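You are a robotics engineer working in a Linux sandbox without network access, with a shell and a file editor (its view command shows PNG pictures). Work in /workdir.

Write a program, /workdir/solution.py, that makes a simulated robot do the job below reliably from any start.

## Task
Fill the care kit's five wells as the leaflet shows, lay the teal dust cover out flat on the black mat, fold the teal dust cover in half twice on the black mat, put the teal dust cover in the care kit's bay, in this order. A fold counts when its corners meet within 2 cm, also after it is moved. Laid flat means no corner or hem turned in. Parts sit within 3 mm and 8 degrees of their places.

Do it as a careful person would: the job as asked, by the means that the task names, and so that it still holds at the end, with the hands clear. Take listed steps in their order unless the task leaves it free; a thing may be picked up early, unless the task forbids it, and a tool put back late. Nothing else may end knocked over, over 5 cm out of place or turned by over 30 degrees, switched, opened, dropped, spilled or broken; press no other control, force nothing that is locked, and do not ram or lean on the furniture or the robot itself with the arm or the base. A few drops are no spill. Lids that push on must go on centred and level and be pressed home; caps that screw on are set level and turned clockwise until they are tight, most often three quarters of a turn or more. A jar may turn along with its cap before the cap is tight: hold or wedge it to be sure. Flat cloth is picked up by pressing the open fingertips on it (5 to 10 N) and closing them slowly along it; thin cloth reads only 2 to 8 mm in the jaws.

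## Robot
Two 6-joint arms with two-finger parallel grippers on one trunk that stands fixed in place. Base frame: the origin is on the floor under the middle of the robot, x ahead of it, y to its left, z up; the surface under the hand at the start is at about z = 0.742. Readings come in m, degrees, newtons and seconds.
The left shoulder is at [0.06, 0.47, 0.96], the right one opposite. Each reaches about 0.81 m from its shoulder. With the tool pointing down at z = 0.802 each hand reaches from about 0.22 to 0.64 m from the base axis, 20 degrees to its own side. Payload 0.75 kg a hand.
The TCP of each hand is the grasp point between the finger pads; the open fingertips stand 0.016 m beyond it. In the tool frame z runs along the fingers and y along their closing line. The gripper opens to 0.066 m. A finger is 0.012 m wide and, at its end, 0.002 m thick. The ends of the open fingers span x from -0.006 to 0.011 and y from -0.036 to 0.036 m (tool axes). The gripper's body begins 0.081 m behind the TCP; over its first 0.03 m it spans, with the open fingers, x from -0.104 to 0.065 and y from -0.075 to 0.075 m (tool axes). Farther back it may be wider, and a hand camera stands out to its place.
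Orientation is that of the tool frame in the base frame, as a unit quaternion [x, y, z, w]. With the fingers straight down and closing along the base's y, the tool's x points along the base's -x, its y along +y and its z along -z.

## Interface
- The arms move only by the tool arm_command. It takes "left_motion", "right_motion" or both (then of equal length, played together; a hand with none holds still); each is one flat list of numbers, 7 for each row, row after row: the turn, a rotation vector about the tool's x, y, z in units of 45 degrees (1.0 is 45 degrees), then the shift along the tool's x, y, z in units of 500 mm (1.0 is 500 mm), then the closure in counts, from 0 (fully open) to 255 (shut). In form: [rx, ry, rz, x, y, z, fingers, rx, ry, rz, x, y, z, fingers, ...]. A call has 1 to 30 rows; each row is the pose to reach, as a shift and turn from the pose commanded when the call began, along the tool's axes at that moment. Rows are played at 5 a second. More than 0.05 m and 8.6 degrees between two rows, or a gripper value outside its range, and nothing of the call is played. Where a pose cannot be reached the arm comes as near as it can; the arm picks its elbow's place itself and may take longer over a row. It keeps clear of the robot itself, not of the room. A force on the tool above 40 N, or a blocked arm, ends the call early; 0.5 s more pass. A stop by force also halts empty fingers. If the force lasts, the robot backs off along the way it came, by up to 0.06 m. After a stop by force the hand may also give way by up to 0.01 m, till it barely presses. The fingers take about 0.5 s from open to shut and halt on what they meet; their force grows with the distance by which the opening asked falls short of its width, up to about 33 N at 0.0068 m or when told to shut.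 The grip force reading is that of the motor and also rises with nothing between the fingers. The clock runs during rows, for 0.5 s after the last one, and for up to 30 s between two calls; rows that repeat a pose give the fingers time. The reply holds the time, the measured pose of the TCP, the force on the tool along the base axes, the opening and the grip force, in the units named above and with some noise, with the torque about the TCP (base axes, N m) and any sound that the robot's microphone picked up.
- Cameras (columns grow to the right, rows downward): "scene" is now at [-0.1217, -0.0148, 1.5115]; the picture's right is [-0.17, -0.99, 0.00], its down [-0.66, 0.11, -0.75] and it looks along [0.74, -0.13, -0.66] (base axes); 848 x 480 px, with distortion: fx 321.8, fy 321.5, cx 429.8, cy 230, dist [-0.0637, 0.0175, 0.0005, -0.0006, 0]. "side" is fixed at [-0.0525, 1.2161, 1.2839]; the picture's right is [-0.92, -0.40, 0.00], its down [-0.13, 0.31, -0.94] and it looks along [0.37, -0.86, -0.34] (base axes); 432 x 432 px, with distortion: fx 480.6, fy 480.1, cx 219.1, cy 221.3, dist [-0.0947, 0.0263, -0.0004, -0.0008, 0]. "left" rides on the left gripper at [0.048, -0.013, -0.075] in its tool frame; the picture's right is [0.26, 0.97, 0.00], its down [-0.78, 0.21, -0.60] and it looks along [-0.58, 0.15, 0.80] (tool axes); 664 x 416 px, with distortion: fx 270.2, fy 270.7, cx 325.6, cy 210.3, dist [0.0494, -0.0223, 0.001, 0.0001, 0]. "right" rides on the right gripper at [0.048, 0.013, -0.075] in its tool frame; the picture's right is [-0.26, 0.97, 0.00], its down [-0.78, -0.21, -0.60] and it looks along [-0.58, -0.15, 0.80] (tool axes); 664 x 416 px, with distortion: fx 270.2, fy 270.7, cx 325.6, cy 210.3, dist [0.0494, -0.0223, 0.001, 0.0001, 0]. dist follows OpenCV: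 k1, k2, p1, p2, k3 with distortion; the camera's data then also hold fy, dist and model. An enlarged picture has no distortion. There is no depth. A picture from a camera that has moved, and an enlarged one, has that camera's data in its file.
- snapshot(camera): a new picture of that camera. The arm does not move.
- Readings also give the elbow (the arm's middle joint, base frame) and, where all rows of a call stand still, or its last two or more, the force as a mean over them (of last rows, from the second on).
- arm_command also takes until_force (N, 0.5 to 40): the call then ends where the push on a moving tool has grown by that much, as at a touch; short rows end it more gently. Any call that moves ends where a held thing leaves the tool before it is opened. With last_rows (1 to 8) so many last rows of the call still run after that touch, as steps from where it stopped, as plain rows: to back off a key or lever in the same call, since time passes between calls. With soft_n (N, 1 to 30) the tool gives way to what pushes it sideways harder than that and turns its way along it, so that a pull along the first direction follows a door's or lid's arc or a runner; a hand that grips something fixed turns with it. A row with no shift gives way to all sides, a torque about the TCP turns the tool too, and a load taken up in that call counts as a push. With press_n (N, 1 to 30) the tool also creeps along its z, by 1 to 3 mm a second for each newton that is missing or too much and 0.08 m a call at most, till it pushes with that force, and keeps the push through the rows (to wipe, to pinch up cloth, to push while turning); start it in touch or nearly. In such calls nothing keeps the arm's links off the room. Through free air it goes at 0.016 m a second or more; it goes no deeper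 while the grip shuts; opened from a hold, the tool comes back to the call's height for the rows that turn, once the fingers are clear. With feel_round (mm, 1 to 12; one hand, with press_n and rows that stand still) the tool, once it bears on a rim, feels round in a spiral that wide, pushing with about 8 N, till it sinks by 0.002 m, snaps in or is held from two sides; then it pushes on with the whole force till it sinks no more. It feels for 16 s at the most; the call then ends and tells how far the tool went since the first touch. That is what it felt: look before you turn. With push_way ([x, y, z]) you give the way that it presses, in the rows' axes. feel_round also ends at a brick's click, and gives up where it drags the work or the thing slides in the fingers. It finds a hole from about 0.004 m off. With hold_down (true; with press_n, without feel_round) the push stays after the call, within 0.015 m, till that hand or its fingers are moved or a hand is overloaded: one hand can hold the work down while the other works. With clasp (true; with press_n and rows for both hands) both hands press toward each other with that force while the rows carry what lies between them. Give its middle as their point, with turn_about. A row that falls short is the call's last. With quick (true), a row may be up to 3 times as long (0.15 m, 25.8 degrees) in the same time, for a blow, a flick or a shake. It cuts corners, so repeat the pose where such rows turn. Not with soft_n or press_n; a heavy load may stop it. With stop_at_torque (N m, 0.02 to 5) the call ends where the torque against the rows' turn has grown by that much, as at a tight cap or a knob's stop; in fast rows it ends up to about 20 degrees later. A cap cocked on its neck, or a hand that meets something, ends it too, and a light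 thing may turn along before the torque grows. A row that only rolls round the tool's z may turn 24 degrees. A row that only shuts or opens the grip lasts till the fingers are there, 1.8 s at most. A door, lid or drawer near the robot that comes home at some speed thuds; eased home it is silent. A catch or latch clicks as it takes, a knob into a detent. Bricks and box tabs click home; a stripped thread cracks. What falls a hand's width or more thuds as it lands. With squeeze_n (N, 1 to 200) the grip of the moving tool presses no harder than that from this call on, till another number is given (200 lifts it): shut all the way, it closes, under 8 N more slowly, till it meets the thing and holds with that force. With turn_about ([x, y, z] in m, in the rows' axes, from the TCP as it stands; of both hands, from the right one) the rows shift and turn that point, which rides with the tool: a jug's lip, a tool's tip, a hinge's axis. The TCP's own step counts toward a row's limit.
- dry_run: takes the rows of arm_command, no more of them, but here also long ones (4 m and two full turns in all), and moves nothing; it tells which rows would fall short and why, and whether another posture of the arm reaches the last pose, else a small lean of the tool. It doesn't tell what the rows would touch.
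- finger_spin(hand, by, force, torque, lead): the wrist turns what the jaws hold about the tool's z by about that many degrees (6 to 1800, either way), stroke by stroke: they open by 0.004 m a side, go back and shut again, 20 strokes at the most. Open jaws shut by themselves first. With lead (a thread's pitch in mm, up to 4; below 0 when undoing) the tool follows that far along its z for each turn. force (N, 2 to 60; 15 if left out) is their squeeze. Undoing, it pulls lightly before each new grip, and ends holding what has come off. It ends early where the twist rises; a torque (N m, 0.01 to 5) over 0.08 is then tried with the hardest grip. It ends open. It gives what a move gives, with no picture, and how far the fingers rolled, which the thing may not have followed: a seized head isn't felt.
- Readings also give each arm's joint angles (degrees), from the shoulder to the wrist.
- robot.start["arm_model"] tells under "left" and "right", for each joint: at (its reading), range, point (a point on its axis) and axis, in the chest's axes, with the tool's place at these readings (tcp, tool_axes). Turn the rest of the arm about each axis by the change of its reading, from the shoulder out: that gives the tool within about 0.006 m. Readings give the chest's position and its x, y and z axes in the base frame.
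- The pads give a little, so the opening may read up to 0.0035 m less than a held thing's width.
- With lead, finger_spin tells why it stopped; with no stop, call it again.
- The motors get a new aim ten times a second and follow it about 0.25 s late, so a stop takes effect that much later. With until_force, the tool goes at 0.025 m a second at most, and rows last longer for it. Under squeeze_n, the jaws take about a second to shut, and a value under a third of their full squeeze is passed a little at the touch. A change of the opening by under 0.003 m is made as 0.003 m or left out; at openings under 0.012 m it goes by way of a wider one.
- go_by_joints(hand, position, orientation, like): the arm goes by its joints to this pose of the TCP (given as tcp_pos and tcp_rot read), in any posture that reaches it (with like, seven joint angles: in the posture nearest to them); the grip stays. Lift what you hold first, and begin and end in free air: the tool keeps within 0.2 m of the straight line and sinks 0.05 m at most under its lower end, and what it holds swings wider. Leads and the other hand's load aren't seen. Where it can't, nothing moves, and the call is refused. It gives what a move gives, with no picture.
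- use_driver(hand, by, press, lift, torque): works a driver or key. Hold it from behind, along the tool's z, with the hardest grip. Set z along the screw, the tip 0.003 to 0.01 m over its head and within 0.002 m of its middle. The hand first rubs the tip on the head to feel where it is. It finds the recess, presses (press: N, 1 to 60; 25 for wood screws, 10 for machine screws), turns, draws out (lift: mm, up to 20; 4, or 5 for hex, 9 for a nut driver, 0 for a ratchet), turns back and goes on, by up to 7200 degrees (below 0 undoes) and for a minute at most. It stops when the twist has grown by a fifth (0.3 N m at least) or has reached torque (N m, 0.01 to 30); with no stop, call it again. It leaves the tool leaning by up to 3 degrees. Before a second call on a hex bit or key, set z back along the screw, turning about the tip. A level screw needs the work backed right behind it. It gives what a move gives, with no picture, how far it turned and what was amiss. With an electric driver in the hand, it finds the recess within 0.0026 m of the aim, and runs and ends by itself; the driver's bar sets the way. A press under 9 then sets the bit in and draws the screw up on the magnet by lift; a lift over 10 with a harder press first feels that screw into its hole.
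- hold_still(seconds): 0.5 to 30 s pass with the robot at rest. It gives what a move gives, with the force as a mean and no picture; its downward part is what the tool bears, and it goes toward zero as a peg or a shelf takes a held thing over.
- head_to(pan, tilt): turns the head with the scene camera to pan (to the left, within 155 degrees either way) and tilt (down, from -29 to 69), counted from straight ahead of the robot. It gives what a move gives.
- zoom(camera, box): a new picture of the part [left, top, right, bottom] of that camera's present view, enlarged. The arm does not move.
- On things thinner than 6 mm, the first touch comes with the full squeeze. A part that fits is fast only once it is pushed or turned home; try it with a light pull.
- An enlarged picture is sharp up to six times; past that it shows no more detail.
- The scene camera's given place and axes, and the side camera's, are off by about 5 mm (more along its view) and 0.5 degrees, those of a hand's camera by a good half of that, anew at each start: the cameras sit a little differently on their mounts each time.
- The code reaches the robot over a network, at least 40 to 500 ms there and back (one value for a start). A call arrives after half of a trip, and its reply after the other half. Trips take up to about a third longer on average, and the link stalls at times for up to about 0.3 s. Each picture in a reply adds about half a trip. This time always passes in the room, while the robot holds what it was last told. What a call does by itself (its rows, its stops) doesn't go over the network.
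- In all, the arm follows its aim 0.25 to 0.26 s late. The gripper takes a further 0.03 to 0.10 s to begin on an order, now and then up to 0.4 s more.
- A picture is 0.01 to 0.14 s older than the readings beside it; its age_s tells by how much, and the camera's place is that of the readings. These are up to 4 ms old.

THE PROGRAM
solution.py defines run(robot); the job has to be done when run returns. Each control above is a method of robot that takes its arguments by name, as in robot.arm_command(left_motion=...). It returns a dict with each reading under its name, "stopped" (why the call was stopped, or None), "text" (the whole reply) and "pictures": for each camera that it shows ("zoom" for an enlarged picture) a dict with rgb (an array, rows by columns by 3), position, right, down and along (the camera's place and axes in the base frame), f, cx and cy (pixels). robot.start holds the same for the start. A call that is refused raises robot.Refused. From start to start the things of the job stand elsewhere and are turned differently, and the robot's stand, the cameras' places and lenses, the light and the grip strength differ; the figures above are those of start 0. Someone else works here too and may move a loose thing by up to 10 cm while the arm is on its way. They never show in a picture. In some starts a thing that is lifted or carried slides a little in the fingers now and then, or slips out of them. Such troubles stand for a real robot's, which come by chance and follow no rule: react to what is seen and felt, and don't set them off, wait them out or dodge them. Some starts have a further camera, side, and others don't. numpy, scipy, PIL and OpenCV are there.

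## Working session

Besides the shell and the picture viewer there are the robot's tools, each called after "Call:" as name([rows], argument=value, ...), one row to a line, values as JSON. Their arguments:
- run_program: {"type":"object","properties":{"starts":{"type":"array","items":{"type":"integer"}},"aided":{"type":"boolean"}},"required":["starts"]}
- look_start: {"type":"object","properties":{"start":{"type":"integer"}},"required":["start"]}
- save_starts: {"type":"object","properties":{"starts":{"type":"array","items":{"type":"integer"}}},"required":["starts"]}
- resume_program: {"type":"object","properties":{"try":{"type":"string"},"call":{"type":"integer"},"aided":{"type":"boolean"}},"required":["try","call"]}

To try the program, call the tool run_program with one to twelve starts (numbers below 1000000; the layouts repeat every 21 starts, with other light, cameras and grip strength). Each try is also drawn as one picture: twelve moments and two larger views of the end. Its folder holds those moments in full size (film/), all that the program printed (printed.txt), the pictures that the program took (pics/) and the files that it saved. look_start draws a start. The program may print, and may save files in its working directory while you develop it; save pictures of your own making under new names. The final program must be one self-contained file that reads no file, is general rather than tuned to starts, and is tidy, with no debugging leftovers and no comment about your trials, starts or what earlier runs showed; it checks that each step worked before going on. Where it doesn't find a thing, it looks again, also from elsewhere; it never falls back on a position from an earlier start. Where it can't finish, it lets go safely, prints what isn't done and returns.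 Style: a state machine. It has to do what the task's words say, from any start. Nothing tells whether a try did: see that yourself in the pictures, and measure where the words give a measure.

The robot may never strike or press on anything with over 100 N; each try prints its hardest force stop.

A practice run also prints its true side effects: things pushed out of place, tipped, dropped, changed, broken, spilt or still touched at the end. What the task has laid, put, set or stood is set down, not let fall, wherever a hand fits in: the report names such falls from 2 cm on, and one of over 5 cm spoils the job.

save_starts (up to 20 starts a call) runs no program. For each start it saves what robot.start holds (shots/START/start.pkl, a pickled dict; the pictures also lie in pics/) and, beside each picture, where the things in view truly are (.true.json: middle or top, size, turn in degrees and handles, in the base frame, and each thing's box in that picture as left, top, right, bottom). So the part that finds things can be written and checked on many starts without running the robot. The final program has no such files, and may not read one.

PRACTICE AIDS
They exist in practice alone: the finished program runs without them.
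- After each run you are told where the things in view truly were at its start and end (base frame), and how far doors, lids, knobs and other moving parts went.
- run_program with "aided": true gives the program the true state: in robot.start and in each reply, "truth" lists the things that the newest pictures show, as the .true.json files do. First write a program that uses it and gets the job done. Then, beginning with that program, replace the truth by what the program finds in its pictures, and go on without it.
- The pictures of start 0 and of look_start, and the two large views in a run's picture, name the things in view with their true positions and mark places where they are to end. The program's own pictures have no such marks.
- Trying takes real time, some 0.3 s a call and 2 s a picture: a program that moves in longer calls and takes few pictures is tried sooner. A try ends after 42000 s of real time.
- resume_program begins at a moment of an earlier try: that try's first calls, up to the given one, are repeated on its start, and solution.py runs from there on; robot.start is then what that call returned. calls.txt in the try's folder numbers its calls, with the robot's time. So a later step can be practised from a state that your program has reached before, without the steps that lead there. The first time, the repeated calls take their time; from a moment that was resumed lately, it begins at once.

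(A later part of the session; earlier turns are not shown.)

```bash
cd /workdir/dev; cat exp22.py; cat expa.py; cat devkit.py
```

```text
def wide(job,tag):
    c=job.mat.centre; cam=keep(job,job.rig.enlarge(at([c+[-.2,-.24],c+[-.2,.24],c+[.1,.24],c+[.1,-.24]],MAT_Z)),tag); gaps(job,tag); return cam
def hung(job,tag):
    m=(job.rig['left'].tip+job.rig['right'].tip)/2; keep(job,job.rig.enlarge(np.array([m+[0,.23,.02],m+[0,-.23,.02],m+[-.02,0,-.2]])),tag); gaps(job,tag)
def curtain(job,plans,end,turn,top,low=.007,spread=.003,n=way(180)):
    rig=job.rig; mid=(finger_of(plans['left'])+finger_of(plans['right']))/2; run=top+.085
    carry(rig,held_path(rig,plans,[(mid-n*.03*(plans['left'].still!=0),.1,0),(end-n*run,top+.04,turn)],spread),.1)
    rig.wait(.6); hung(job,'hung')
    carry(rig,held_path(rig,plans,[(end-n*b,z,turn) for b,z in ((run,top+.016),(run-.02,top-.005),(run-.07,top-.014),(.078,top*.64),(.026,low+.028),(.007,low+.006),(0,low))],spread),.08)
    let_go(rig,{h:n for h in HANDS},.05); job.park()
def crease1(job):
    rig=job.rig; cloth=job.see_cloth('flat'); nl,fl,fr,nr=cloth.corners(); box=cloth.box(); c=job.mat.centre
    across=unit(box[1]-box[0]); along=unit(box[0]-box[3]); opts={}
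    for name,near,far in (('left',nl,fl),('right',nr,fr)):
        out=SIDE[name]*along; ends=[edge_of(cloth,p-out*.06,sg*across) for p,sg in ((near,-1),(far,1))]; m=(near+far)/2; m=m+across*((np.mean(ends,0)-m)@across)
        edge=edge_of(cloth,m,out); print('mid',(near+far)/2,m,length(ends[0]-ends[1]))
        opts[name]=pinch_options(rig[name],edge-out*.014,heading(across),.065,(1,1),0,job.blocks)
    plans=pair_of(rig,opts)
    held=pinch(rig,plans,job.blocks); print('held',held,[rig[h].opening for h in HANDS])
    if len(held)<2: return False
    curtain(job,plans,np.array([c[0]-.135,np.clip(np.sign(c[1])*.11,c[1]-.015,c[1]+.015)]),-heading(across),.123); wide(job,'fold1'); return True
def turn_over(job,W=.05):
    rig=job.rig; cloth=job.see_cloth('strip'); c=job.mat.centre; name='left' if c[1]>0 else 'right'; arm=rig[name]; s=SIDE[name]
    mid,u,L,B=strip_axes(cloth); n=normal_of(u); n=-n*np.sign(n[0]); u=-normal_of(n)*s
    E=[edge_of(cloth,mid+sg*u*(L/2-.01)+n*(B/2-.03),sg*u) for sg in (1,-1)]
    O=[edge_of(cloth,e-sg*u*.03+n*.02,n)+n*.003 for e,sg in zip(E,(1,-1))]; u=unit(O[0]-O[1]); n=normal_of(u)*s; C=(O[0]+O[1])/2; R=length(O[0]-C); print('strip',E,O,R)
    plan=first(p for p in pinch_options(arm,O[0]-n*(W/2-.011),heading(n),W,(2,0),-1,job.blocks) if wrap(p.azimuth)*s>0)
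    if not pinch(rig,{name:plan},job.blocks): return False
    print('held',arm.opening); gaps(job,'lift'); ins=W-.011; az=plan.azimuth
    def P(t,r,e,extra=0): 
        t_=math.radians(t); e=math.radians(e); tip=at(C+u*r*math.cos(t_)-n*(r*math.sin(t_)*math.cos(e)+ins*abs(math.cos(t_))**2-extra),MAT_Z+.012+r*math.sin(t_)*math.sin(e))
        return leaned(arm,tip,attitude(az-s*min(t,175)),.585)
    r=R-.012
    carry(rig,{name:[P(30,r,70),P(60,r,60),P(90,r,52)]},.1); wide(job,'over')
    carry(rig,{name:[P(120,r,45)]},.08); wide(job,'over2')
    carry(rig,{name:[P(150,r,45),P(170,r+.003,50),P(179,R-.006,80,.005)]},.08); gaps(job,'down'); keep(job,rig.look(name),'downh')
    let_go(rig,{name:n},.045); job.park(); peek(job,'rough'); wide(job,'rough'); return True
def rehang(job,W=.05):
    rig=job.rig; cloth=job.see_cloth('rough'); c=job.mat.centre; P=cloth.points
    far=P[P[:,0]<P[:,0].min()+.035]; lo,hi=far[:,1].min(),far[:,1].max(); O={h:edge_of(cloth,np.array([far[:,0].min()+.02,y]),way(180)) for h,y in (('left',hi-.03),('right',lo+.03))}
    n=normal_of(unit(O['left']-O['right'])); print('closed',O,n)
    plans=pair_of(rig,{h:pinch_options(rig[h],O[h]-n*(W/2-.012),heading(n),W,(4,0),-1,job.blocks) for h in HANDS})
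    held=pinch(rig,plans,job.blocks); print('held',held,[rig[h].opening for h in HANDS]); wide(job,'lift')
    if len(held)<2: return False
    curtain(job,plans,np.array([c[0]-.115,np.clip(0,c[1]-.12,c[1]+.12)]),180-heading(n) if heading(n)>0 else -180-heading(n),.115,.01,.002); wide(job,'fold2'); peek(job,'fold2c'); return True
STEPS=(('fold_once',crease1,'turn_over'),('turn_over',turn_over,'rehang'),('rehang',rehang,'stow'))
def run(robot):
    global JOB
    spy,job,rig=quick_setup(robot); JOB=job; PICS.clear(); PICS['lift']=True; job.blocks=dev_blocks(job); job.bay=job.mat.centre+[.035,-.395]; rig.look('scene'); st=job.kw['state']
    try:
        for a,f,b in STEPS:
            if st==a and f(job): st=b; ckpt(job,state=st); print('== CKPT',st,spy.n)
    except Exception:
        import traceback; print(traceback.format_exc())
def first(g): return next(iter(g),None)
def shot(job,tag,pts): keep(job,job.rig.enlarge(np.array(pts)),tag); print(tag,corners_txt(job.rig.robot))
def pair_of(rig,options,w=(1,1)):
    options={n:list(o) for n,o in options.items()}
    for a,b in sorted(itertools.product(options['left'],options['right']),key=lambda p:p[0].cost*w[0]+p[1].cost*w[1]):
        if between_hands(a.pose(),b.pose(),a.opening)>.02: return dict(left=a,right=b)
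def edge_of(cloth,point,out):
    st=np.arange(-.05,.05,.0005); return point+out*st[cloth.inside(point+st[:,None]*out)>0].max()
def held_path(rig,plans,steps,spread=0.0):
    # steps: (middle xy, rise, turn)
    mid=np.mean([p.pose(0,0)[0]+p.pose(0,0)[1]@TIP for p in plans.values()],0)
    paths={}
    for n,p in plans.items():
        pos,axes=p.pose(0,0); off=pos+axes@TIP-mid; off[:2]+=unit(off[:2])*spread/2
        paths[n]=[leaned(rig[n],at(xy,mid[2]+rise)+rot(UP*math.radians(t))@off,rot(UP*math.radians(t))@axes,.585) for xy,rise,t in steps]
    return paths
def moved(plan,finger,turn,base):
    p=copy.copy(plan); p.azimuth+=turn; p.base=base; p.point=finger-p.still*way(p.azimuth+90)*p.opening/2; return p
def finger_of(p): return p.point+p.still*way(p.azimuth+90)*p.opening/2
def strip_axes(cloth):
    (cx,cy),(w,h),a=cv2.minAreaRect(cloth.points.astype(np.float32)); u=way(a if w>h else a+90)
    return np.array([cx,cy]),u,max(w,h),min(w,h)

def gaps(job,tag):
    t=job.rig.robot.thing('cover'); C=np.array(t['own_corners']); C=C[np.argsort(C[:,2])] if 0 else C
    D=length(C[:,None]-C[None]); P=length(C[:,None,:2]-C[None,:,:2])
    print('%-12s n%d t%.0f top %.3f rel %s max %.0f plan %.0f sides %s'%(tag,job.rig.robot.n,job.rig.robot.t,t['top_z'],np.round((C-np.r_[C[:,:2].mean(0),MAT_Z])*1e3).astype(int).tolist(),D.max()*1e3,P.max()*1e3,np.round(length(C-np.roll(C,-1,0))*1e3).astype(int)))
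def peek(job,tag,pts=None):
    C=own(job.rig.robot) if pts is None else np.array(pts); m=C.mean(0)
    keep(job,job.rig.enlarge(np.vstack([C,m+[.05,.07,.02],m-[.05,.07,0]])),tag); gaps(job,tag)
def dab(job,name,points,azimuth,opening,level,force=4.0,over=.04,tilt=0):
    rig=job.rig; arm=rig[name]; P=lambda p,z:leaned(arm,at(p,z),attitude(azimuth,tilt),.585)
    travel(rig,{name:P(points[0],level+over)},job.blocks,opening,level+over+.03)
    for p in points:
        rig.move({name:[P(p,level+over)]},.1); touch_down(rig,{name:P(p,level)},force); rig.wait(.5); gaps(job,'  pressed'); rig.move({name:[P(p,level+over)]},.08)
def crease1(job):
    rig=job.rig; cloth=job.see_cloth('flat'); nl,fl,fr,nr=cloth.corners(); box=cloth.box(); c=job.mat.centre
    across=unit(box[1]-box[0]); along=unit(box[0]-box[3]); opts={}
    for name,near,far in (('left',nl,fl),('right',nr,fr)):
        out=SIDE[name]*along; edge=edge_of(cloth,(near+far)/2-.003*across,out)
        opts[name]=pinch_options(rig[name],edge-out*.014,heading(across),.06,(1,1),0,job.blocks)
    plans=pair_of(rig,opts)
    held=pinch(rig,plans,job.blocks); print('held',held,[rig[h].opening for h in HANDS])
    if len(held)<2: return False
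    phi=float(np.interp(c[1],[-.18,.12],[-22,0])); n=way(phi); turn=phi-heading(across)
    end=c+[-.045,0]+.07*n; mid=(plans['left'].point+plans['right'].point)/2; top=.125
    carry(rig,held_path(rig,plans,[(mid,.1,0),(end-n*(top+.012),top+.045,turn)],.003),.1)
    rig.wait(.7)
    carry(rig,held_path(rig,plans,[(end-n*b,z,turn) for b,z in ((top+.007,top+.01),(.026,.035),(.007,.013),(0,.007))],.003),.08)
    print('laid',corners_txt(rig.robot))
    let_go(rig,{h:n for h in HANDS},.05)
    job.park(); job.see_cloth('fold1'); return True
def hold_at(arm,x,y,z,lean=0,azimuth=90):
    tip=np.array([x,y,z]); poses=[tip_pose(tip,attitude(azimuth,t,-lean)) for t in range(0,50,2)]
    return next((p for p in poses if arm.stretch(*p)<.578),None) or leaned(arm,tip,poses[-1][1],.585)
def plait1(job,W=.052):
    rig=job.rig; arm=rig['right']; cloth=job.see_cloth('strip'); c=job.mat.centre
    mid,u,L,B=strip_axes(cloth); u=u*np.sign(u[1]); n=normal_of(u); p=mid-u*(L/2-.05)
    sides=[edge_of(cloth,p+s*n*B/2,s*n) for s in (-1,1)]; p=np.mean(sides,0); end=edge_of(cloth,p-u*.05,-u); print('strip',mid,u,L,B,length(sides[0]-sides[1]))
    plan=first(o for o in pinch_options(arm,end+u*(W/2-.007),heading(u),W,(0,2),1,job.blocks) if wrap(o.azimuth-heading(u))>0); plans={'right':plan}
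    if not pinch(rig,plans,job.blocks): return False
    print('held',arm.opening,corners_txt(rig.robot))
    F=finger_of(plan); turn=-heading(u); y=np.clip(-.17,c[1]-.15,c[1]+.15); x=c[0]-.275
    carry(rig,{'right':held_path(rig,plans,[(F+.06*u,.14,0),((F+.12*u+[x+.1,y])/2,.3,turn/2)])['right']+[hold_at(arm,x+.1,y,1.165),hold_at(arm,x,y,1.165)]},.14)
    rig.wait(.6)
    carry(rig,{'right':[hold_at(arm,x+a,y,MAT_Z+z,b) for a,z,b in ((0,.31,0),(.06,.26,0),(.2,.24,0))]},.12)
    shot(job,'hung2',[[.2,y-.2,1.05],[.2,y+.2,1.05],[.2,y,.68],[.5,y,1.05]])
    carry(rig,{'right':[hold_at(arm,x+a,y,MAT_Z+z,b) for a,z,b in ((.355,.235,10),(.38,.19,20),(.385,.15,25))]},.1)
    job.W=W; return True
def back1(job,lean=40):
    rig=job.rig; arm=rig['right']; cloth=job.see_cloth('half'); P=cloth.points
    hem,closed=(P[np.argmax(P@unit([-1,s]))] for s in (1,-1)); d=unit(arm.tip[:2]-(hem+closed)/2); e=normal_of(d); print('free end',hem,closed,d)
    G=closed+e*.077+d*(job.W-.007); az=heading(e); H=lambda a,z,b=lean:hold_at(arm,*(G+d*a),MAT_Z+z,b,az)
    carry(rig,{'right':[H(.115,.135,30),H(.045,.065),H(.014,.03),H(.003,.018),H(0,.009)]},.08)
    status(rig,'right',H(0,.009),'placed'); keep(job,rig.look('right'),'placed'); gaps(job,'placed')
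    pos,axes=H(0,.009); up=axes[:,1]*np.sign(axes[2,1])
    rig.move({'right':[(pos+up*.012,axes)]},.02,opening=.026); keep(job,rig.look('right'),'opened'); gaps(job,'opened')
    rig.move({'right':[(pos+up*.012+at(-d*a,z),axes) for a,z in ((.045,.002),(.06,.05))]},.04); keep(job,rig.look('right'),'out'); gaps(job,'out')
    job.park(); job.see_cloth('fold2'); peek(job,'fold2c'); return True
def stow(job,W=.06):
    rig=job.rig; cloth=job.see_cloth('packet'); mid,u,L,B=strip_axes(cloth); u=u*np.sign(u[0]); print('packet',mid,u,L,B); n=normal_of(u)
    p=mid+u*(L/2-.04); p=(edge_of(cloth,p+n*B/2,n)+edge_of(cloth,p-n*B/2,-n))/2; end=edge_of(cloth,p+u*.03,u)
    plan=first(pinch_options(rig['right'],end-u*(W/2-.008),heading(u),W,(4,0),-1,job.blocks)); plans={'right':plan}
    if not pinch(rig,plans,job.blocks): return False
    print('held',rig['right'].opening)
    F=finger_of(plan); turn=-heading(u); x,y=job.bay; hang=.205
    carry(rig,held_path(rig,plans,[(F-u*.04,.09,0),(F-u*.08,hang+.05,0),(F-u*.05,hang+.1,0),([x-.08,y+.12],hang+.1,turn),([x-.11,y],hang+.08,turn),([x-.125,y],hang+.03,turn)]),.12)
    rig.wait(1.0)
    carry(rig,held_path(rig,plans,[([x+a,y],z,turn) for a,z in ((-.125,hang+.012),(-.095,hang-.012),(-.02,hang-.05),(.045,.085),(.075,.035),(.08,.008))]),.07)
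    let_go(rig,{'right':way(0)},.04)
    job.park(); hook('bay',job); peek(job,'stowed'); return True
def shove(job,name,start,direction,depth,base,azimuth,opening=0.0,tilt=0):
    rig=job.rig; arm=rig[name]; P=lambda a,z:leaned(arm,at(start+direction*a,base+z),attitude(azimuth,tilt),.585)
    travel(rig,{name:P(-.012,.04)},job.blocks,opening,.82); rig.move({name:[P(-.012,.0015)]},.04); rig.settle({name:P(-.012,.0015)})
    rig.move({name:[P(depth,.0015)]},.025); status(rig,name,P(depth,.0015),'  shoved'); keep(job,rig.look(name),'shoved'); gaps(job,'  shoved')
    rig.move({name:[P(depth-.015,.003),P(depth-.025,.04)]},.04); keep(job,rig.look(name),'backed'); gaps(job,'  backed')
def sweep(job,name,start,direction,depth,base=MAT_Z,opening=.064,tag='swept',force=1.0,flip=0):
    rig=job.rig; arm=rig[name]; az=heading(direction); az+=180*(abs(wrap(az-arm.bearing(start)))>120)+flip
    def P(a,z):
        tip=at(start+direction*(a-.006),base+z); poses=[tip_pose(tip,attitude(az,t)) for t in sorted(range(-40,41,4),key=abs)]
        return next((p for p in poses if arm.stretch(*p)<.58),None) or leaned(arm,tip,attitude(az),.585)
    travel(rig,{name:P(-.01,.035)},job.blocks,opening,.79); post=touch_down(rig,{name:P(-.01,.0003)},force)
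    rig.send(pressed(rig,rig.trace({name:[P(depth,.0003)]},.025,30,post),{},(force,force))); status(rig,name,P(depth,0),'  '+tag); keep(job,rig.look(name),tag); gaps(job,'  '+tag)
    rig.move({name:[P(depth-.012,.004),P(depth-.025,.035)]},.05); keep(job,rig.look(name),'backed'); gaps(job,'  backed')

# ================= DEV
import pickle, time, os, json, io, glob
np.set_printoptions(precision=4,suppress=True,linewidth=200)
class Spy:
    def __init__(s,robot): s._r=robot; s.start=robot.start; s.Refused=robot.Refused; s.n=0; s.truth=robot.start.get('truth'); s.t=robot.start.get('t',0); s.last=robot.start
    def __getattr__(s,k):
        f=getattr(s._r,k)
        def g(**kw):
            s.n+=1; r=f(**kw)
            if r.get('truth'): s.truth=r['truth']
            if 't' in r: s.t=r['t']; s.last=r
            if r.get('stopped'): print('   [stopped]',s.n,r['stopped'])
            for key in r:
                if 'short' in key or 'sound' in key or 'hear' in key: print('   [reply]',s.n,key,r[key])
            return r
        return g
    def thing(s,n):
        for t in s.truth or []:
            if n in t['name']: return t
LOG=[]
def keep(job,cam,tag,**kw):
    d=dict(cam.__dict__); d.update(tag=tag,n=job.rig.robot.n,truth=job.rig.robot.truth,poses={h:(*job.rig[h].pose,job.rig[h].opening) for h in HANDS},**kw)
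    with open('log.pkl','ab') as f: pickle.dump(d,f)
    return cam
def start_key(robot):
    s=robot.start['pictures']['scene']; return '%.1f_%.1f_%.1f'%(s['f'],s['cx'],s['cy'])
def ckpt(job,**kw):
    rig=job.rig; spy=rig.robot; rig.robot=None; head=rig.head
    if head is not None: rig.head=copy.copy(head); rig.head.rgb=None
    with open('ckpt_%d.pkl'%spy.n,'wb') as f: pickle.dump(dict(key=np.r_[spy.t,spy.last['left_tcp_pos'],spy.last['right_tcp_pos']],n=spy.n,blob=dumps(job),kw=kw),f)
    rig.robot=spy; rig.head=head
class _P(pickle.Pickler):
    def persistent_id(s,o):
        if isinstance(o,type) and globals().get(o.__name__) is o and o.__module__==Job.__module__: return o.__name__
class _U(pickle.Unpickler):
    def persistent_load(s,n): return globals()[n]
def dumps(o):
    b=io.BytesIO(); _P(b,protocol=2).dump(o); return b.getvalue()
def loads(b): return _U(io.BytesIO(b)).load()
def resumed(robot):
    st=robot.start; key=np.r_[st['t'],st['left_tcp_pos'],st['right_tcp_pos']]; best=None
    for fn in glob.glob('/workdir/runs/*/ckpt_*.pkl'):
        d=pickle.load(open(fn,'rb')); e=abs(d['key']-key)@np.r_[.01,np.ones(6)]
        if best is None or e<best[0]: best=e,fn,d
    print('resumed from',best[:2]); job=loads(best[2]['blob']); spy=Spy(robot); spy.n=best[2]['n']; job.rig.robot=spy; job.rig.note(dict(st,stopped=None)); job.kw=best[2]['kw']
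    return spy,job,job.rig
def use_cal(job,fn):
    d=pickle.load(open(fn,'rb')); rig=job.rig
    for h in HANDS: rig[h].fit=d[h]
    job.mat=Mat(*d['mat']); rig.head_turn,rig.head_shift=d['head']; rig.look('scene')
def quick_setup(robot):
    if robot.start['t']>0: return resumed(robot)
    spy=Spy(robot); job=Job(spy); rig=job.rig; fn='/workdir/dev/cache/cal_%s.pkl'%start_key(robot)
    job.survey()
    if os.path.exists(fn): use_cal(job,fn)
    else:
        job.calibrate(); d={h:rig[h].fit for h in HANDS}; d['mat']=(job.mat.centre,job.mat.turn); d['head']=(rig.head_turn,rig.head_shift)
        pickle.dump(d,open('cal_%s.pkl'%start_key(robot),'wb'))
    return spy,job,rig
def dev_blocks(job):
    c=job.mat.centre
    return [Block(c+[0,-.395],.774,half=(.188,.12)),Block(c+[-.148,-.39],.842,.02,half=(0,.07)),Block(c+[.33,0.03],.85,half=(.1,.25)),Block(c+[.37,0.03],1.01,half=(.08,.25))]
def own(spy): return np.array(spy.thing('cover')['own_corners'])
def status(rig,h,goal=None,tag=''):
    a=rig[h]; p,R=a.pose
    print('%s n%d t%.1f %s tip'%(tag,rig.robot.n,rig.robot.t,h[0]),a.tip,'' if goal is None else 'err %s %s dq %s'%(((p-goal[0])*1e3).round(1),np.degrees(rotvec(R@goal[1].T)).round(1),np.degrees(a.q-a.solve(*goal,a.q)).round(2)),'F',a.force,'w',a.opening,lean(rig,h))

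import builtins
def print(*a,**k):
    with open('out.txt','a') as f: builtins.print(*a,**k,file=f)
def cover(spy):
    t=spy.thing('cover')
    return None if t is None else 'open %.2f top %.3f corners %s'%(t['lies_open'],t['top_z'],t['own_corners'])
_send=Rig.send
def _logged_send(self,tracks,**o):
    ok=_send(self,tracks,**o)
    with open('joints.pkl','ab') as f:
        pickle.dump(dict(n=self.robot.n,ok=ok,moved=list(tracks),**{h:(self[h].aim.copy(),self[h].q.copy(),self[h].force,np.array(self.robot.last[h+'_torque']),self[h].adrift,self[h].jacobian(*[self[h].chain(self[h].q)[i] for i in (0,2,3)]),self[h].load(*[self[h].chain(self[h].q)[i] for i in (0,2,3)])) for h in HANDS}),f)
    return ok
Rig.send=_logged_send
def variant(tag):
    for k in range(100):
        try: os.mkdir('/workdir/dev/cache/var_%s_%d'%(tag,k)); return k
        except FileExistsError: pass
def lean(rig,h): R=rig[h].pose[1]; return 'bank %.2f tilt %.2f'%(np.degrees(np.arcsin(R[2,1])),np.degrees(np.arcsin(R[2,0])))
def corners_txt(spy):
    t=spy.thing('cover')
    if t is None: return None
    C=np.array(t['own_corners']); return 'open %.2f top %.3f %s sides %s diag %s'%(t['lies_open'],t['top_z'],C.tolist(),length(C-np.roll(C,-1,0)).round(3),length(C[:2]-C[2:]).round(3))
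PICS={'hover':False,'down':True,'lift':True}
def item_truth(spy,k):
    t=spy.thing(('tub','bottle','tap tube','gun','vial')[k] if k else 'grease tub'); return t and (t['centre'],t['tilt'])
def in_hand(job):
    t=item_truth(job.rig.robot,job.number); l=job.load
    return t and 'true-believed %s tilt %s believed %.1f'%(((np.array(t[0])-middle_of(l.item,l.place))*1e3).round(0),t[1],np.degrees(np.arccos(min(1,l.place.axis[2]))))
def hook(kind,*a):
    if kind=='kit': job,cam,sh=a; keep(job,cam,'kit'); print('  kit',job.kit.centre,round(job.kit.turn,2),sh.round(2),'true bay',(job.rig.robot.thing('bay') or {}).get('top'))
    elif kind=='left': keep(a[0],a[1],'left')
    elif kind=='seated' and (length(a[2])>.004 or a[3]<.38): job,k,d,sh=a; print('  seated?',k,(d*1e3).round(1),round(sh,2),item_truth(job.rig.robot,k))
    elif kind=='found':
        job,k,f=a
        if job.places[k].axis[2]<.99 or max(x[0] for x in f)<1.5: print('  found',k,[round(x[0],2) for x in f],job.places[k],item_truth(job.rig.robot,k))
    elif kind=='plan': v=a[0].move; print('  PLAN',a[0].number,v.name,'packs' if v.packs else v.goal,'lean %.0f az %.0f > %.0f'%(np.degrees(np.arccos(min(1,-v.take[2,2]))),azimuth_of(v.take),azimuth_of(v.put)))
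    elif kind=='grasp': job,cam,p,q,sh=a; keep(job,cam,'grasp%d%s'%(job.number,job.move.name[0])); print('  hover shift',((q.foot-p.foot)*1e3).round(1),'share %.2f'%sh,q.axis,item_truth(job.rig.robot,job.number))
    elif kind=='at': job,pose=a; print('  at err',((job.load.arm.pose[0]-pose[0])*1e3).round(1),'hold',job.load.foot,job.load.axis)
    elif kind=='over': job,cam=a; keep(job,cam,'over%d%s'%(job.number,job.move.name[0]),load=tuple(job.load.place)); print('  over w %.4f'%job.load.arm.opening,in_hand(job))
    elif kind=='review': l,m,f,sw=a; print('  review match %.2f slide %.1f swing %d'%(m,(f-l.foot)@l.axis*1e3,sw))
    elif kind in('held','home'):
        job=a[0]; cam=a[1]; keep(job,cam,'%s%d%s'%(kind,job.number,job.move.name[0]),load=tuple(job.load.place)); print('  ',kind,in_hand(job))
    elif kind=='astray': rig,h,q=a; print('  ASTRAY',h,np.degrees(rig[h].q-q).round(1))
    elif kind=='wells': job,k,sh=a; print('  wells',((k.seat(job.number).foot-job.kit.seat(job.number).foot)*1e3).round(1),round(k.turn-job.kit.turn,2),sh.round(2))
    elif kind=='lowered': job,p=a; l=job.load; print('  lowered %.3f err'%p.foot[2],((l.place.foot-p.foot)*1e3).round(1),'tilt',np.degrees(l.place.axis[:2]).round(1),'F',l.arm.force,'w',l.arm.opening)
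    elif kind=='felt': print('  FELT',in_hand(a[0]))
    elif kind in('hover','down','shut','lift'):
        rig,P=a
        for h,p in P.items():
            if kind=='hover': print('  PINCH',h,'cost %.2f'%p.cost,p.point,'w %.3f az %.0f tilt %.0f'%(p.opening,p.azimuth,p.tilt),p.layers,p.still)
            else: status(rig,h,None,'  '+kind+' off %s'%((rig[h].pose[0]-p.pose(.035*(kind=='lift'),None if kind=='down' else 0)[0])*1e3).round(1))
            if PICS.get(kind): keep(JOB,rig.look(h),kind+h[0])
    elif kind=='open':
        rig,P=a; print('  opened',corners_txt(rig.robot))
        for h in P: keep(JOB,rig.look(h),kind+h[0])
    elif kind=='see':
        job,cam,tag=a; keep(job,cam,tag); print('SEE',tag,job.rig.robot.n,corners_txt(job.rig.robot),'area',job.cloth and round(job.cloth.area,4))
    elif kind=='hung':
        job=a[0]; y=job.mat.centre[1]; keep(job,job.rig.enlarge(np.array([[.27,y-.28,1.09],[.27,y+.28,1.09],[.27,y,.74]])),'hung'); print('HUNG',corners_txt(job.rig.robot),[job.rig[h].opening for h in HANDS])
    elif kind=='folded':
        job,goals=a
        for h in goals: status(job.rig,h,None,'  folded goal %s'%goals[h]); keep(job,job.rig.look(h),'folded'+h[0])
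        print('  ',corners_txt(job.rig.robot))
    elif kind=='bay':
        job=a[0]; x,y=job.bay; keep(job,job.rig.enlarge(at([[x-.25,y-.16],[x-.25,y+.16],[x+.2,y-.16],[x+.2,y+.16]],MAT_Z)),'bay'); print('BAY',corners_txt(job.rig.robot))
ITEM_STATES=('next_item','search','plan_item','grasp','deliver','set_down','insert','recover_item')
def drive(job,state,limit,until=()):
    global JOB; JOB=job; spy=job.rig.robot; import traceback; fails=0
    while state and spy.t<limit and state not in until:
        print('== STATE',state,spy.n,'t %.0f'%spy.t); ckpt(job,state=state)
        try: state=getattr(job,state)()
        except Trouble as e:
            print('SLIP' if isinstance(e,Slip) else 'TROUBLE',e); fails+=1
            state=None if state.startswith('recover') or fails>9 else 'recover_item' if state in ITEM_STATES else 'recover'
        except Exception: print(traceback.format_exc()); break
    print('== END',state,spy.n,spy.t); ckpt(job,state=state)
```

```bash
cd /workdir/dev; cat p7_pinch.py p6_cloth.py p4_plan.py
```

```text
# ---------------------------------------------------------------- handling the cloth

STIFFNESS = np.array([340.0, 340.0, 340.0, 100.0, 100.0, 100.0])  # N m a radian, for each joint
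PRESS = 7.0
LAYER = 0.002


class Slip(Trouble):
    """What a hand held has left it."""


class Pinch:
    """Where and how a hand pinches cloth.

    layers counts the cloth under the finger on the tool's -y and +y side; still is the side (-1 or 1) whose
    finger stays put while the other sweeps, or 0 if both move.
    """

    def __init__(self, point, azimuth, tilt, opening, layers, still=0, cost=0.0):
        self.point, self.azimuth, self.tilt, self.opening = np.array(point[:2], float), azimuth, tilt, opening
        self.layers, self.still, self.cost = layers, still, cost
        self.base = MAT_Z

    def pose(self, rise=0.0, opening=None):
        """The tool's pose once the jaws have closed to this opening."""
        opening = max(self.opening if opening is None else opening, 2 * LAYER * max(*self.layers, 1))
        low, high = (max(LAYER * count - 0.001, 0.0006) for count in self.layers)
        bank = float(np.clip((high - low) / opening, -0.12, 0.12))
        centre = self.point + self.still * way(self.azimuth + 90) * (self.opening - opening) / 2
        level = (low + high) / 2 + self.still * (high - low - bank * opening) / 2
        level += 0.005 * abs(math.sin(math.radians(self.tilt)))
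        return tip_pose(at(centre, self.base + level + rise), attitude(self.azimuth, self.tilt, math.degrees(bank)))


def azimuth_of(axes):
    return heading(axes[:, 1]) - 90


def upright(arm, tip, azimuth):
    """The pose with the fingers' ends at tip, as upright as the reach and as near the azimuth as the wrist allows."""
    bearing = arm.bearing(tip)
    return leaned(arm, np.asarray(tip, float), attitude(bearing + np.clip(wrap(azimuth - bearing), -120, 120)))


def pinch_options(arm, point, jaw_way, opening, layers, still, blocks, cost=0.0):
    """The ways, best first, in which the arm can pinch with jaws that close along jaw_way."""
    options = []
    for flip in (1, -1):
        azimuth = jaw_way - 90 * flip
        swing = wrap(azimuth - arm.bearing(point))
        for tilt in (-40, -34, -28, -20, -10, 0, 10, 20, 28, 34, 40) if abs(swing) < 145 else ():
            plan = Pinch(point, azimuth, tilt, opening, layers[::flip], still * flip)
            stretch = [arm.stretch(*plan.pose(0.0, width)) for width in (opening, 0.0)]
            plan.cost = cost + (tilt / 25) ** 2 + (swing / 80) ** 2 + max(0, max(stretch) - 0.57) * 80
            if min(stretch) > 0.24 and max(stretch) < 0.588:
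                options.append(plan)
    for plan in sorted(options, key=lambda plan: plan.cost):
        if hand_gap(plan.pose(), opening, blocks) > 0.005:
            q = arm.posture(*plan.pose())
            if q is not None and abs(q[5]) < 2.6 and q[4] > 0.3 and forearm_gap(arm, q, blocks) > 0.01:
                yield plan


def plan_pinch(arm, outline, spot, jaw_way, blocks, weight=1.0):
    """The best way for this arm to pinch the cloth at the spot, with jaws closing about along jaw_way; or None."""
    plans = []
    for off in sorted(range(-60, 61, 10), key=abs):
        cost = weight * (off / 20) ** 2
        if all(cost < plan.cost for plan in plans):
            point, opening = outline.bite(spot, jaw_way + off, 0.056)
            layers = (outline.inside(point + np.outer([-1, 1], way(jaw_way + off)) * opening / 2) > 0).astype(int)
            plans += itertools.islice(pinch_options(arm, point, jaw_way + off, opening, layers, layers[1] - layers[0],
                                                    blocks, cost), 1)
    return min(plans, key=lambda plan: plan.cost, default=None)


def plan_tip_pinch(arm, outline, tip, blocks):
    """A pinch astride a pointed tip, or across the edge of a blunt one."""
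    pointed = tip.angle < 118
    spot = tip.point + tip.inward * (0.022 if tip.angle < 85 else 0.016)
    return plan_pinch(arm, outline, spot, heading(tip.inward) + 90 * pointed, blocks, weight=1.0 if pointed else 0.3)


def holds(arm):
    return arm.grip > 250 and arm.opening > 0.0003


def pressed(rig, postures, openings, forces):
    """Rows that follow the postures while the jaws change and the fingertips press down with these forces."""
    tracks = {}
    for name, track in postures.items():
        tracks[name] = rig.aims(name, track, openings.get(name))
        for row, q, force in zip(tracks[name], track[1:], np.linspace(*forces, len(track))[1:]):
            pos, _, points, ways = rig[name].chain(q)
            row[:6] -= force * Arm.jacobian(pos, points, ways)[2] / STIFFNESS
    return tracks


def touch_down(rig, poses, force):
    """Lowers the fingertips to these poses and presses; returns the postures at which they touch."""
    descent = rig.trace({name: [pose] for name, pose in poses.items()}, 0.035, 36)
    tracks = pressed(rig, descent, {}, (0.0, 0.0))
    for name, track in tracks.items():
        pos, _, points, ways = rig[name].chain(descent[name][-1])
        track.append(track[-1] - np.r_[force * Arm.jacobian(pos, points, ways)[2] / STIFFNESS, 0])
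    rig.send(tracks)
    return {name: track[-1] for name, track in descent.items()}


def pinch(rig, plans, blocks):
    """Presses the open fingertips down, closes them slowly and lifts a little; returns the hands that hold cloth."""
    travel(rig, {name: plan.pose(0.035) for name, plan in plans.items()}, blocks,
           {name: plan.opening for name, plan in plans.items()})
    return pinch_here(rig, plans)


def pinch_here(rig, plans):
    hook("hover", rig, plans)
    postures = {name: [q] for name, q in touch_down(rig, {name: plan.pose() for name, plan in plans.items()}, PRESS).items()}
    hook("down", rig, plans)
    for share in np.linspace(1, 0, 17)[1:]:
        for name, plan in plans.items():
            q = rig[name].solve(*plan.pose(0.0, share * plan.opening), postures[name][-1])
            postures[name].append(postures[name][-1] if q is None else q)
    tracks = pressed(rig, postures, dict.fromkeys(plans, 0.0), (PRESS, 0.7 * PRESS))
    while tracks and not rig.send(tracks):
        done = max(int(min(np.interp(-rig[name].opening, [-plan.opening, 0], [0, 16]) for name, plan in plans.items())),
                   20 - len(next(iter(tracks.values()))))
        tracks = {name: track[done - 16:] for name, track in tracks.items()} if done < 16 else None
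    hook("shut", rig, plans)
    rig.jaws(plans, 0.0)
    for _ in range(3):
        if rig.move({name: [plan.pose(0.035, 0.0)] for name, plan in plans.items()}, speed=0.05, opening=0.0):
            break
    hook("lift", rig, plans)
    return [name for name in plans if holds(rig[name])]


def carry_along(rig, postures):
    """Moves hands that hold something, and goes on after a stop as long as they still hold it."""
    for _ in range(4):
        arrived = rig.follow(postures)
        if not all(holds(rig[name]) for name in postures):
            raise Slip("the load slipped out of the fingers")
        if arrived:
            return
        done = int(np.argmin(sum(length(np.array(track) - rig[name].q) for name, track in postures.items())))
        postures = {name: [rig[name].q] + track[min(done + 1, len(track) - 1):] for name, track in postures.items()}
    raise Trouble(f"the hand keeps being stopped: {rig.stopped}")


def carry(rig, paths, speed=0.13):
    carry_along(rig, rig.trace(paths, speed, 36))


def let_go(rig, aways, opening=0.03):
    """Opens the jaws, each toward the given direction while its other finger stays put, and lifts them clear."""
    starts = {}
    for name, away in aways.items():
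        axes = rig[name].pose[1]
        shift = axes[:, 1] * float(np.clip(3 * (at(away, 0.0) @ axes[:, 1]), -1, 1)) * opening / 2
        starts[name] = rig[name].tip + at(shift, max(shift[2], 0.0) + 0.001), axes
    rig.move({name: [leaned(rig[name], tip, axes, 0.588)] for name, (tip, axes) in starts.items()}, 0.02, opening=opening)
    rig.move({name: [leaned(rig[name], tip + at(aways[name] * out, up), axes, 0.588) for out, up in ((0.004, 0.025), (0.01, 0.06))]
              for name, (tip, axes) in starts.items()}, speed=0.08, opening=opening)

# ---------------------------------------------------------------- seeing the cloth

CLOTH = np.array([0.30, 0.44])  # along x and y, once it is laid out
CLOTH_Z = MAT_Z + 0.0012

Tip = collections.namedtuple("Tip", "point inward angle clutter")


def teal(camera):
    """Mask of the cloth's colour."""
    red, green, blue = cv2.split(cv2.GaussianBlur(camera.rgb.astype(np.float32), (0, 0), 0.8))
    cyan = np.minimum(green, blue)
    return (cyan - red > 0.24 * cyan + 4) & (abs(green - blue) < 0.55 * (np.maximum(green, blue) - red))


def dark_lines(camera, mask):
    """The thin shadows that hems and folds throw on the cloth below them, from 0 to 1."""
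    value = cv2.GaussianBlur(np.log(camera.rgb[..., 1:].astype(np.float32).mean(2) + 3), (0, 0), 1.0)
    xx, yy, xy = (cv2.Sobel(value, -1, dx, dy, ksize=3) / 4 for dx, dy in ((2, 0), (0, 2), (1, 1)))
    ridge = (xx + yy) / 2 + np.hypot((xx - yy) / 2, xy)
    within = cv2.erode(mask.astype(np.uint8), np.ones((5, 5), np.uint8)) > 0
    grain = max(float(np.median(ridge[within])), 0.002) if within.any() else 1.0
    return cv2.dilate(np.clip(ridge / (3 * grain) - 1, 0, 1) * within, np.ones((3, 3), np.uint8))


class Outline:
    """The cloth's silhouette and the lines within it, laid onto the mat's plane."""

    def __init__(self, camera, contour, z):
        self.cut_off = bool(((contour < 2) | (contour > camera.size - 3)).any())
        points = camera.ground(ndimage.gaussian_filter1d(contour, 1.0, axis=0, mode="wrap"), z)[:, :2]
        if cv2.contourArea(points.astype(np.float32), True) < 0:
            points = points[::-1]
        closed = np.vstack([points, points[:1]])
        run = np.r_[0, np.cumsum(length(np.diff(closed, axis=0)))]
        marks = np.arange(0, run[-1], 0.001)
        self.points = np.c_[np.interp(marks, run, closed[:, 0]), np.interp(marks, run, closed[:, 1])]
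        self.area = cv2.contourArea(points.astype(np.float32))
        self.grid = Grid(points.min(0) - 0.06, points.max(0) + 0.06, 0.001)
        self.mask = self.grid.fill(points)
        self.centre = self.grid.xy[self.mask].mean(0)
        self.depth = self.grid.cell * (ndimage.distance_transform_edt(self.mask) - ndimage.distance_transform_edt(~self.mask))
        seen = cv2.fillPoly(np.zeros(camera.rgb.shape[:2], np.uint8), [contour.astype(np.int32)], 1)
        self.lines = self.grid.view(camera, z, dark_lines(camera, seen))
        self.tips = self.find_tips()

    def inside(self, xy):
        """How far inside the silhouette these points lie; below zero outside."""
        return self.grid.read(self.depth, xy, -0.06, 1)

    def find_tips(self):
        """The places where the silhouette comes to a point."""
        def opening_angle(reach):
            ahead, behind = (np.roll(self.points, k, 0) - self.points for k in (-reach, reach))
            angle = np.arctan2((normal_of(ahead) * behind).sum(1), (ahead * behind).sum(1)) % (2 * np.pi)
            return np.degrees(angle), unit(unit(ahead) + unit(behind))

        wide, inward = opening_angle(25)
        angle = 0.6 * wide + 0.4 * opening_angle(8)[0]
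        tips = []
        for i in np.flatnonzero((angle == ndimage.minimum_filter1d(angle, 51, mode="wrap")) & (angle < 150)):
            near = self.mask & (length(self.grid.xy - self.points[i]) < 0.035)
            tips.append(Tip(self.points[i], inward[i], angle[i], float(self.lines[near].mean()) if near.any() else 1.0))
        return tips

    def hem_between(self, start, end):
        """The likeliest hem from one point to another: the share of it that shows, and its length."""
        along, offsets = np.linspace(start, end, int(length(end - start) / 0.004)), np.arange(-0.06, 0.0601, 0.002)
        step = length(along[1] - along[0])
        places = along[:, None] + offsets[:, None] * normal_of(unit(end - start))
        shows = np.maximum(self.grid.read(self.lines, places, 0.0, 1), abs(self.inside(places)) < 0.003)
        moves = np.arange(-2, 3)
        detour = 2 * (np.hypot(1, moves * 0.002 / step) - 1)
        cost, origins = abs(offsets) * 1000, []
        for row in shows[1:]:
            options = np.array([np.roll(np.r_[cost, [1e3] * 2], move)[:-2] for move in moves]) + detour[:, None]
            origins.append(moves[options.argmin(0)])
            cost = options.min(0) + 1 - row
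        path = [int(np.argmin(cost + abs(offsets) * 1000))]
        for origin in reversed(origins):
            path.append(path[-1] - origin[path[-1]])
        path = np.array(path[::-1])
        rise = np.diff(ndimage.gaussian_filter1d(offsets[path], 2, mode="nearest"))
        return float(shows[np.arange(len(path)), path].mean()), float(np.hypot(step, rise).sum())

    def long_hems(self):
        """Pairs of tips that look like the ends of a long hem, as (doubt, left tip, right tip), best first."""
        found = []
        for one, two in itertools.combinations([tip for tip in self.tips if tip.angle < 135], 2):
            if CLOTH[1] - 0.09 < length(one.point - two.point) < CLOTH[1] + 0.025:
                share, span = self.hem_between(one.point, two.point)
                ends = sum(2 * tip.clutter + max(0.0, tip.angle - 100) / 100 for tip in (one, two))
                far_side = (one.point[0] + two.point[0]) / 2 > self.centre[0] + 0.02
                doubt = 4 * (1 - share) + 20 * max(0.0, abs(span - CLOTH[1] + 0.005) - 0.01) + ends + 0.3 * far_side
                found.append((doubt, *sorted((one, two), key=lambda tip: -tip.point[1])))
        return sorted(found, key=lambda hem: hem[0])

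    def box(self):
        """Corners of the tightest rectangle: near left, far left, far right, near right."""
        corners = cv2.boxPoints(cv2.minAreaRect(self.points.astype(np.float32))).astype(float)
        return corners[[np.argmax(corners @ way(direction)) for direction in (135, 45, -45, -135)]]

    def corners(self):
        """The silhouette's outermost points toward the corners of its box."""
        box = self.box()
        outward = unit(box - np.roll(box, 1, 0)) + unit(box - np.roll(box, -1, 0))
        return self.points[np.argmax(self.points @ outward.T, 0)]

    def tip_at(self, point):
        near = self.grid.xy[self.mask & (length(self.grid.xy - point) < 0.035)]
        return Tip(point, unit(near.mean(0) - point), 360 * len(near) * self.grid.cell ** 2 / (math.pi * 0.035 ** 2), 0.0)

    def bite(self, spot, jaw_way, widest):
        """Middle and opening of jaws that close through the spot: astride the cloth, or else across its nearer edge."""
        steps, direction = np.arange(-0.06, 0.0601, 0.001), way(jaw_way)
        lines = spot + steps[:, None, None] * direction + np.array([[-0.006], [0.0], [0.006]]) * normal_of(direction)
        free = (self.inside(lines) < 0).all(1)
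        low, high = max(steps[free & (steps < 0)], default=-0.06), min(steps[free & (steps > 0)], default=0.06)
        if high - low < 0.052:
            return spot + direction * (low + high) / 2, min(high - low + 0.018, 0.064)
        edge, sign = (low, 1) if -low < high else (high, -1)
        return spot + direction * (edge + sign * (widest / 2 - 0.007)), widest


def find_cloth(camera, z=CLOTH_Z):
    mask = cv2.morphologyEx(teal(camera).astype(np.uint8), cv2.MORPH_OPEN, np.ones((2, 2), np.uint8))
    mask = cv2.morphologyEx(mask, cv2.MORPH_CLOSE, np.ones((3, 3), np.uint8))
    contours = [c[:, 0].astype(float) for c in cv2.findContours(mask, cv2.RETR_EXTERNAL, cv2.CHAIN_APPROX_NONE)[0]
                if len(c) > 20]
    contours = [c for c in contours if (camera.ray(c)[:, 2] < -0.2).all() and camera.ground(c, z)[:, 0].min() < 0.8]
    if not contours:
        return None
    outline = Outline(camera, max(contours, key=lambda c: cv2.contourArea(c.astype(np.float32))), z)
    return outline if outline.area > 0.003 else None

# ---------------------------------------------------------------- keeping clear of things

def box_points(low, high, step=0.025):
    """Points on the faces of a box."""
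    axes = [np.linspace(a, b, max(2, round((b - a) / step) + 1)) for a, b in zip(low, high)]
    points = np.stack(np.meshgrid(*axes), -1).reshape(-1, 3)
    return points[(np.isclose(points, low) | np.isclose(points, high)).any(1)]


HAND_BOXES = np.array([[[-0.104, -0.075, -0.13], [0.065, 0.075, -0.081]],  # gripper body
                       [[0.034, -0.028, -0.09], [0.063, 0.028, -0.06]],  # hand camera
                       [[-0.04, -0.04, -0.24], [0.04, 0.04, -0.13]]])  # wrist
BODY_POINTS = np.vstack([box_points(*box) for box in HAND_BOXES])


def finger_points(opening):
    depth = np.array([0.0, 0.008, 0.018, 0.03, 0.045, 0.06, 0.08])
    return np.vstack([np.c_[TIP[0] + sx * (0.006 + 0.2 * depth),
                            sy * (opening / 2 + outer * (0.003 + 0.4 * depth)), TIP[2] - depth]
                      for sx in (-1, 0, 1) for sy in (-1, 1) for outer in (0, 1)])


class Block:
    """Something that stands on the table: a rounded rectangle in plan, up to a height."""

    def __init__(self, centre, top, radius=0.0, half=(0.0, 0.0), turn=0.0):
        self.centre, self.top, self.radius, self.half = np.array(centre[:2], float), top, radius, np.array(half, float)
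        self.axes = np.array([way(turn), way(turn + 90)])

    def aside(self, xy):
        """Distance in plan."""
        return length(np.maximum(abs((xy[..., :2] - self.centre) @ self.axes.T) - self.half, 0)) - self.radius

    def gap(self, points):
        aside, above = self.aside(points), points[..., 2] - self.top
        return np.hypot(np.maximum(aside, 0), np.maximum(above, 0)) + np.minimum(np.maximum(aside, above), 0)


class Heap(Block):
    """Crumpled cloth, within its silhouette."""

    def __init__(self, outline):
        super().__init__(outline.centre, MAT_Z + 0.075)
        self.outline = outline

    def aside(self, xy):
        return np.maximum(-self.outline.inside(xy), length(xy[..., :2] - self.centre) - 0.25)


def least_gap(blocks, points):
    return min((float(block.gap(points).min()) for block in blocks), default=1.0)


def hand_gap(pose, opening, blocks):
    """The least distance from the hand to the blocks, and from all of it but the fingers to the mat."""
    body = pose[0] + BODY_POINTS @ pose[1].T
    fingers = pose[0] + finger_points(opening) @ pose[1].T
    return min(body[:, 2].min() - MAT_Z, least_gap(blocks, np.vstack([body, fingers])))


def forearm_gap(arm, q, blocks):
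    points = arm.true_chain(q)[2]
    line = np.linspace(points[2], points[4], 8)
    return min(line[:, 2].min() - MAT_Z, least_gap(blocks, line)) - 0.045


def between_hands(first, second, opening=0.03):
    """The least distance between two hands."""
    if length(first[0] - second[0]) > 0.55:
        return 0.1
    gaps = []
    for one, two in ((first, second), (second, first)):
        local = (one[0] + np.vstack([BODY_POINTS, finger_points(opening)]) @ one[1].T - two[0]) @ two[1]
        for low, high in HAND_BOXES:
            gaps.append(length(np.maximum(np.maximum(low - local, local - high), 0)).min())
    return min(min(gaps), length(first[0] - second[0]) - opening - 0.02)


def leaned(arm, tip, axes, stretch=0.575):
    """The pose with the fingers' ends at tip, its axes swung away from the shoulder just enough to reach there."""
    pivot = at(-normal_of(way(arm.bearing(tip))), 0.0)
    poses = [tip_pose(tip, rot(pivot * math.radians(swing)) @ axes) for swing in range(0, 112, 2)]
    stretches = np.array([arm.stretch(*pose) for pose in poses])
    return poses[int(np.argmax(stretches <= max(stretch, stretches.min())))]


def lifted(arm, pose, z):
    """The pose, raised to at least this height of the fingers' ends."""
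    tip = pose[0] + pose[1] @ TIP
    return leaned(arm, at(tip, z), pose[1], max(0.585, arm.stretch(*pose))) if tip[2] < z else pose


def route(rig, goals, blocks, floors, load=None):
    """Postures that take hands up, across at the lowest clear one of these heights, and down to their goal poses.

    load holds the points, in the tool's frame, of what a hand carries.
    """
    best = None
    for floor in floors:
        try:
            rise = rig.trace({name: [lifted(rig[name], rig[name].pose, floor)] for name in goals}, 0.2, 38)
            above = {name: rig[name].posture(*lifted(rig[name], goal, floor)) for name, goal in goals.items()}
            if any(q is None for q in above.values()):
                continue
            descent = rig.trace({name: [goal] for name, goal in goals.items()}, 0.18, 38, above)
        except Trouble:
            continue
        rows = 1 + int(max(np.max(abs(above[name] - rise[name][-1]) / np.radians([4.5, 5, 7, 8, 8, 8])) for name in goals))
        across = {name: np.linspace(rise[name][-1], above[name], rows + 1) for name in goals}
        gap = 1.0
        for k in range(rows + 1):
            poses = {name: rig[name].true_chain(across[name][k] if name in goals else rig[name].q)[:2] for name in HANDS}
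            gap = min([gap, between_hands(*poses.values())] + [hand_gap(poses[name], 0.05, blocks) for name in goals])
            for name in goals if load is not None else ():
                points = poses[name][0] + load @ poses[name][1].T
                gap = min(gap, least_gap(blocks, points), points[:, 2].min() - MAT_Z)
        if best is None or gap > best[0]:
            best = gap, {name: rise[name][:-1] + list(across[name]) + descent[name][1:] for name in goals}
        if gap > 0.018:
            break
    if best is None or best[0] < 0.005:
        raise Trouble("there is no clear way for the hand")
    return best[1]


def travel(rig, goals, blocks, opening=None, floor=0.9):
    """Takes empty hands up, across and down to their goal poses."""
    for name in goals:
        arm = rig[name]
        if arm.adrift:
            rig.move({name: [lifted(arm, arm.pose, floor)]})
            rig.jump(name, arm.q)
    postures = route(rig, goals, blocks, (floor, floor + 0.07, floor + 0.15))
    if not rig.follow(postures, opening):
        raise Trouble(f"the hand was stopped on its way: {rig.stopped}")
    rig.arrive(postures)
```

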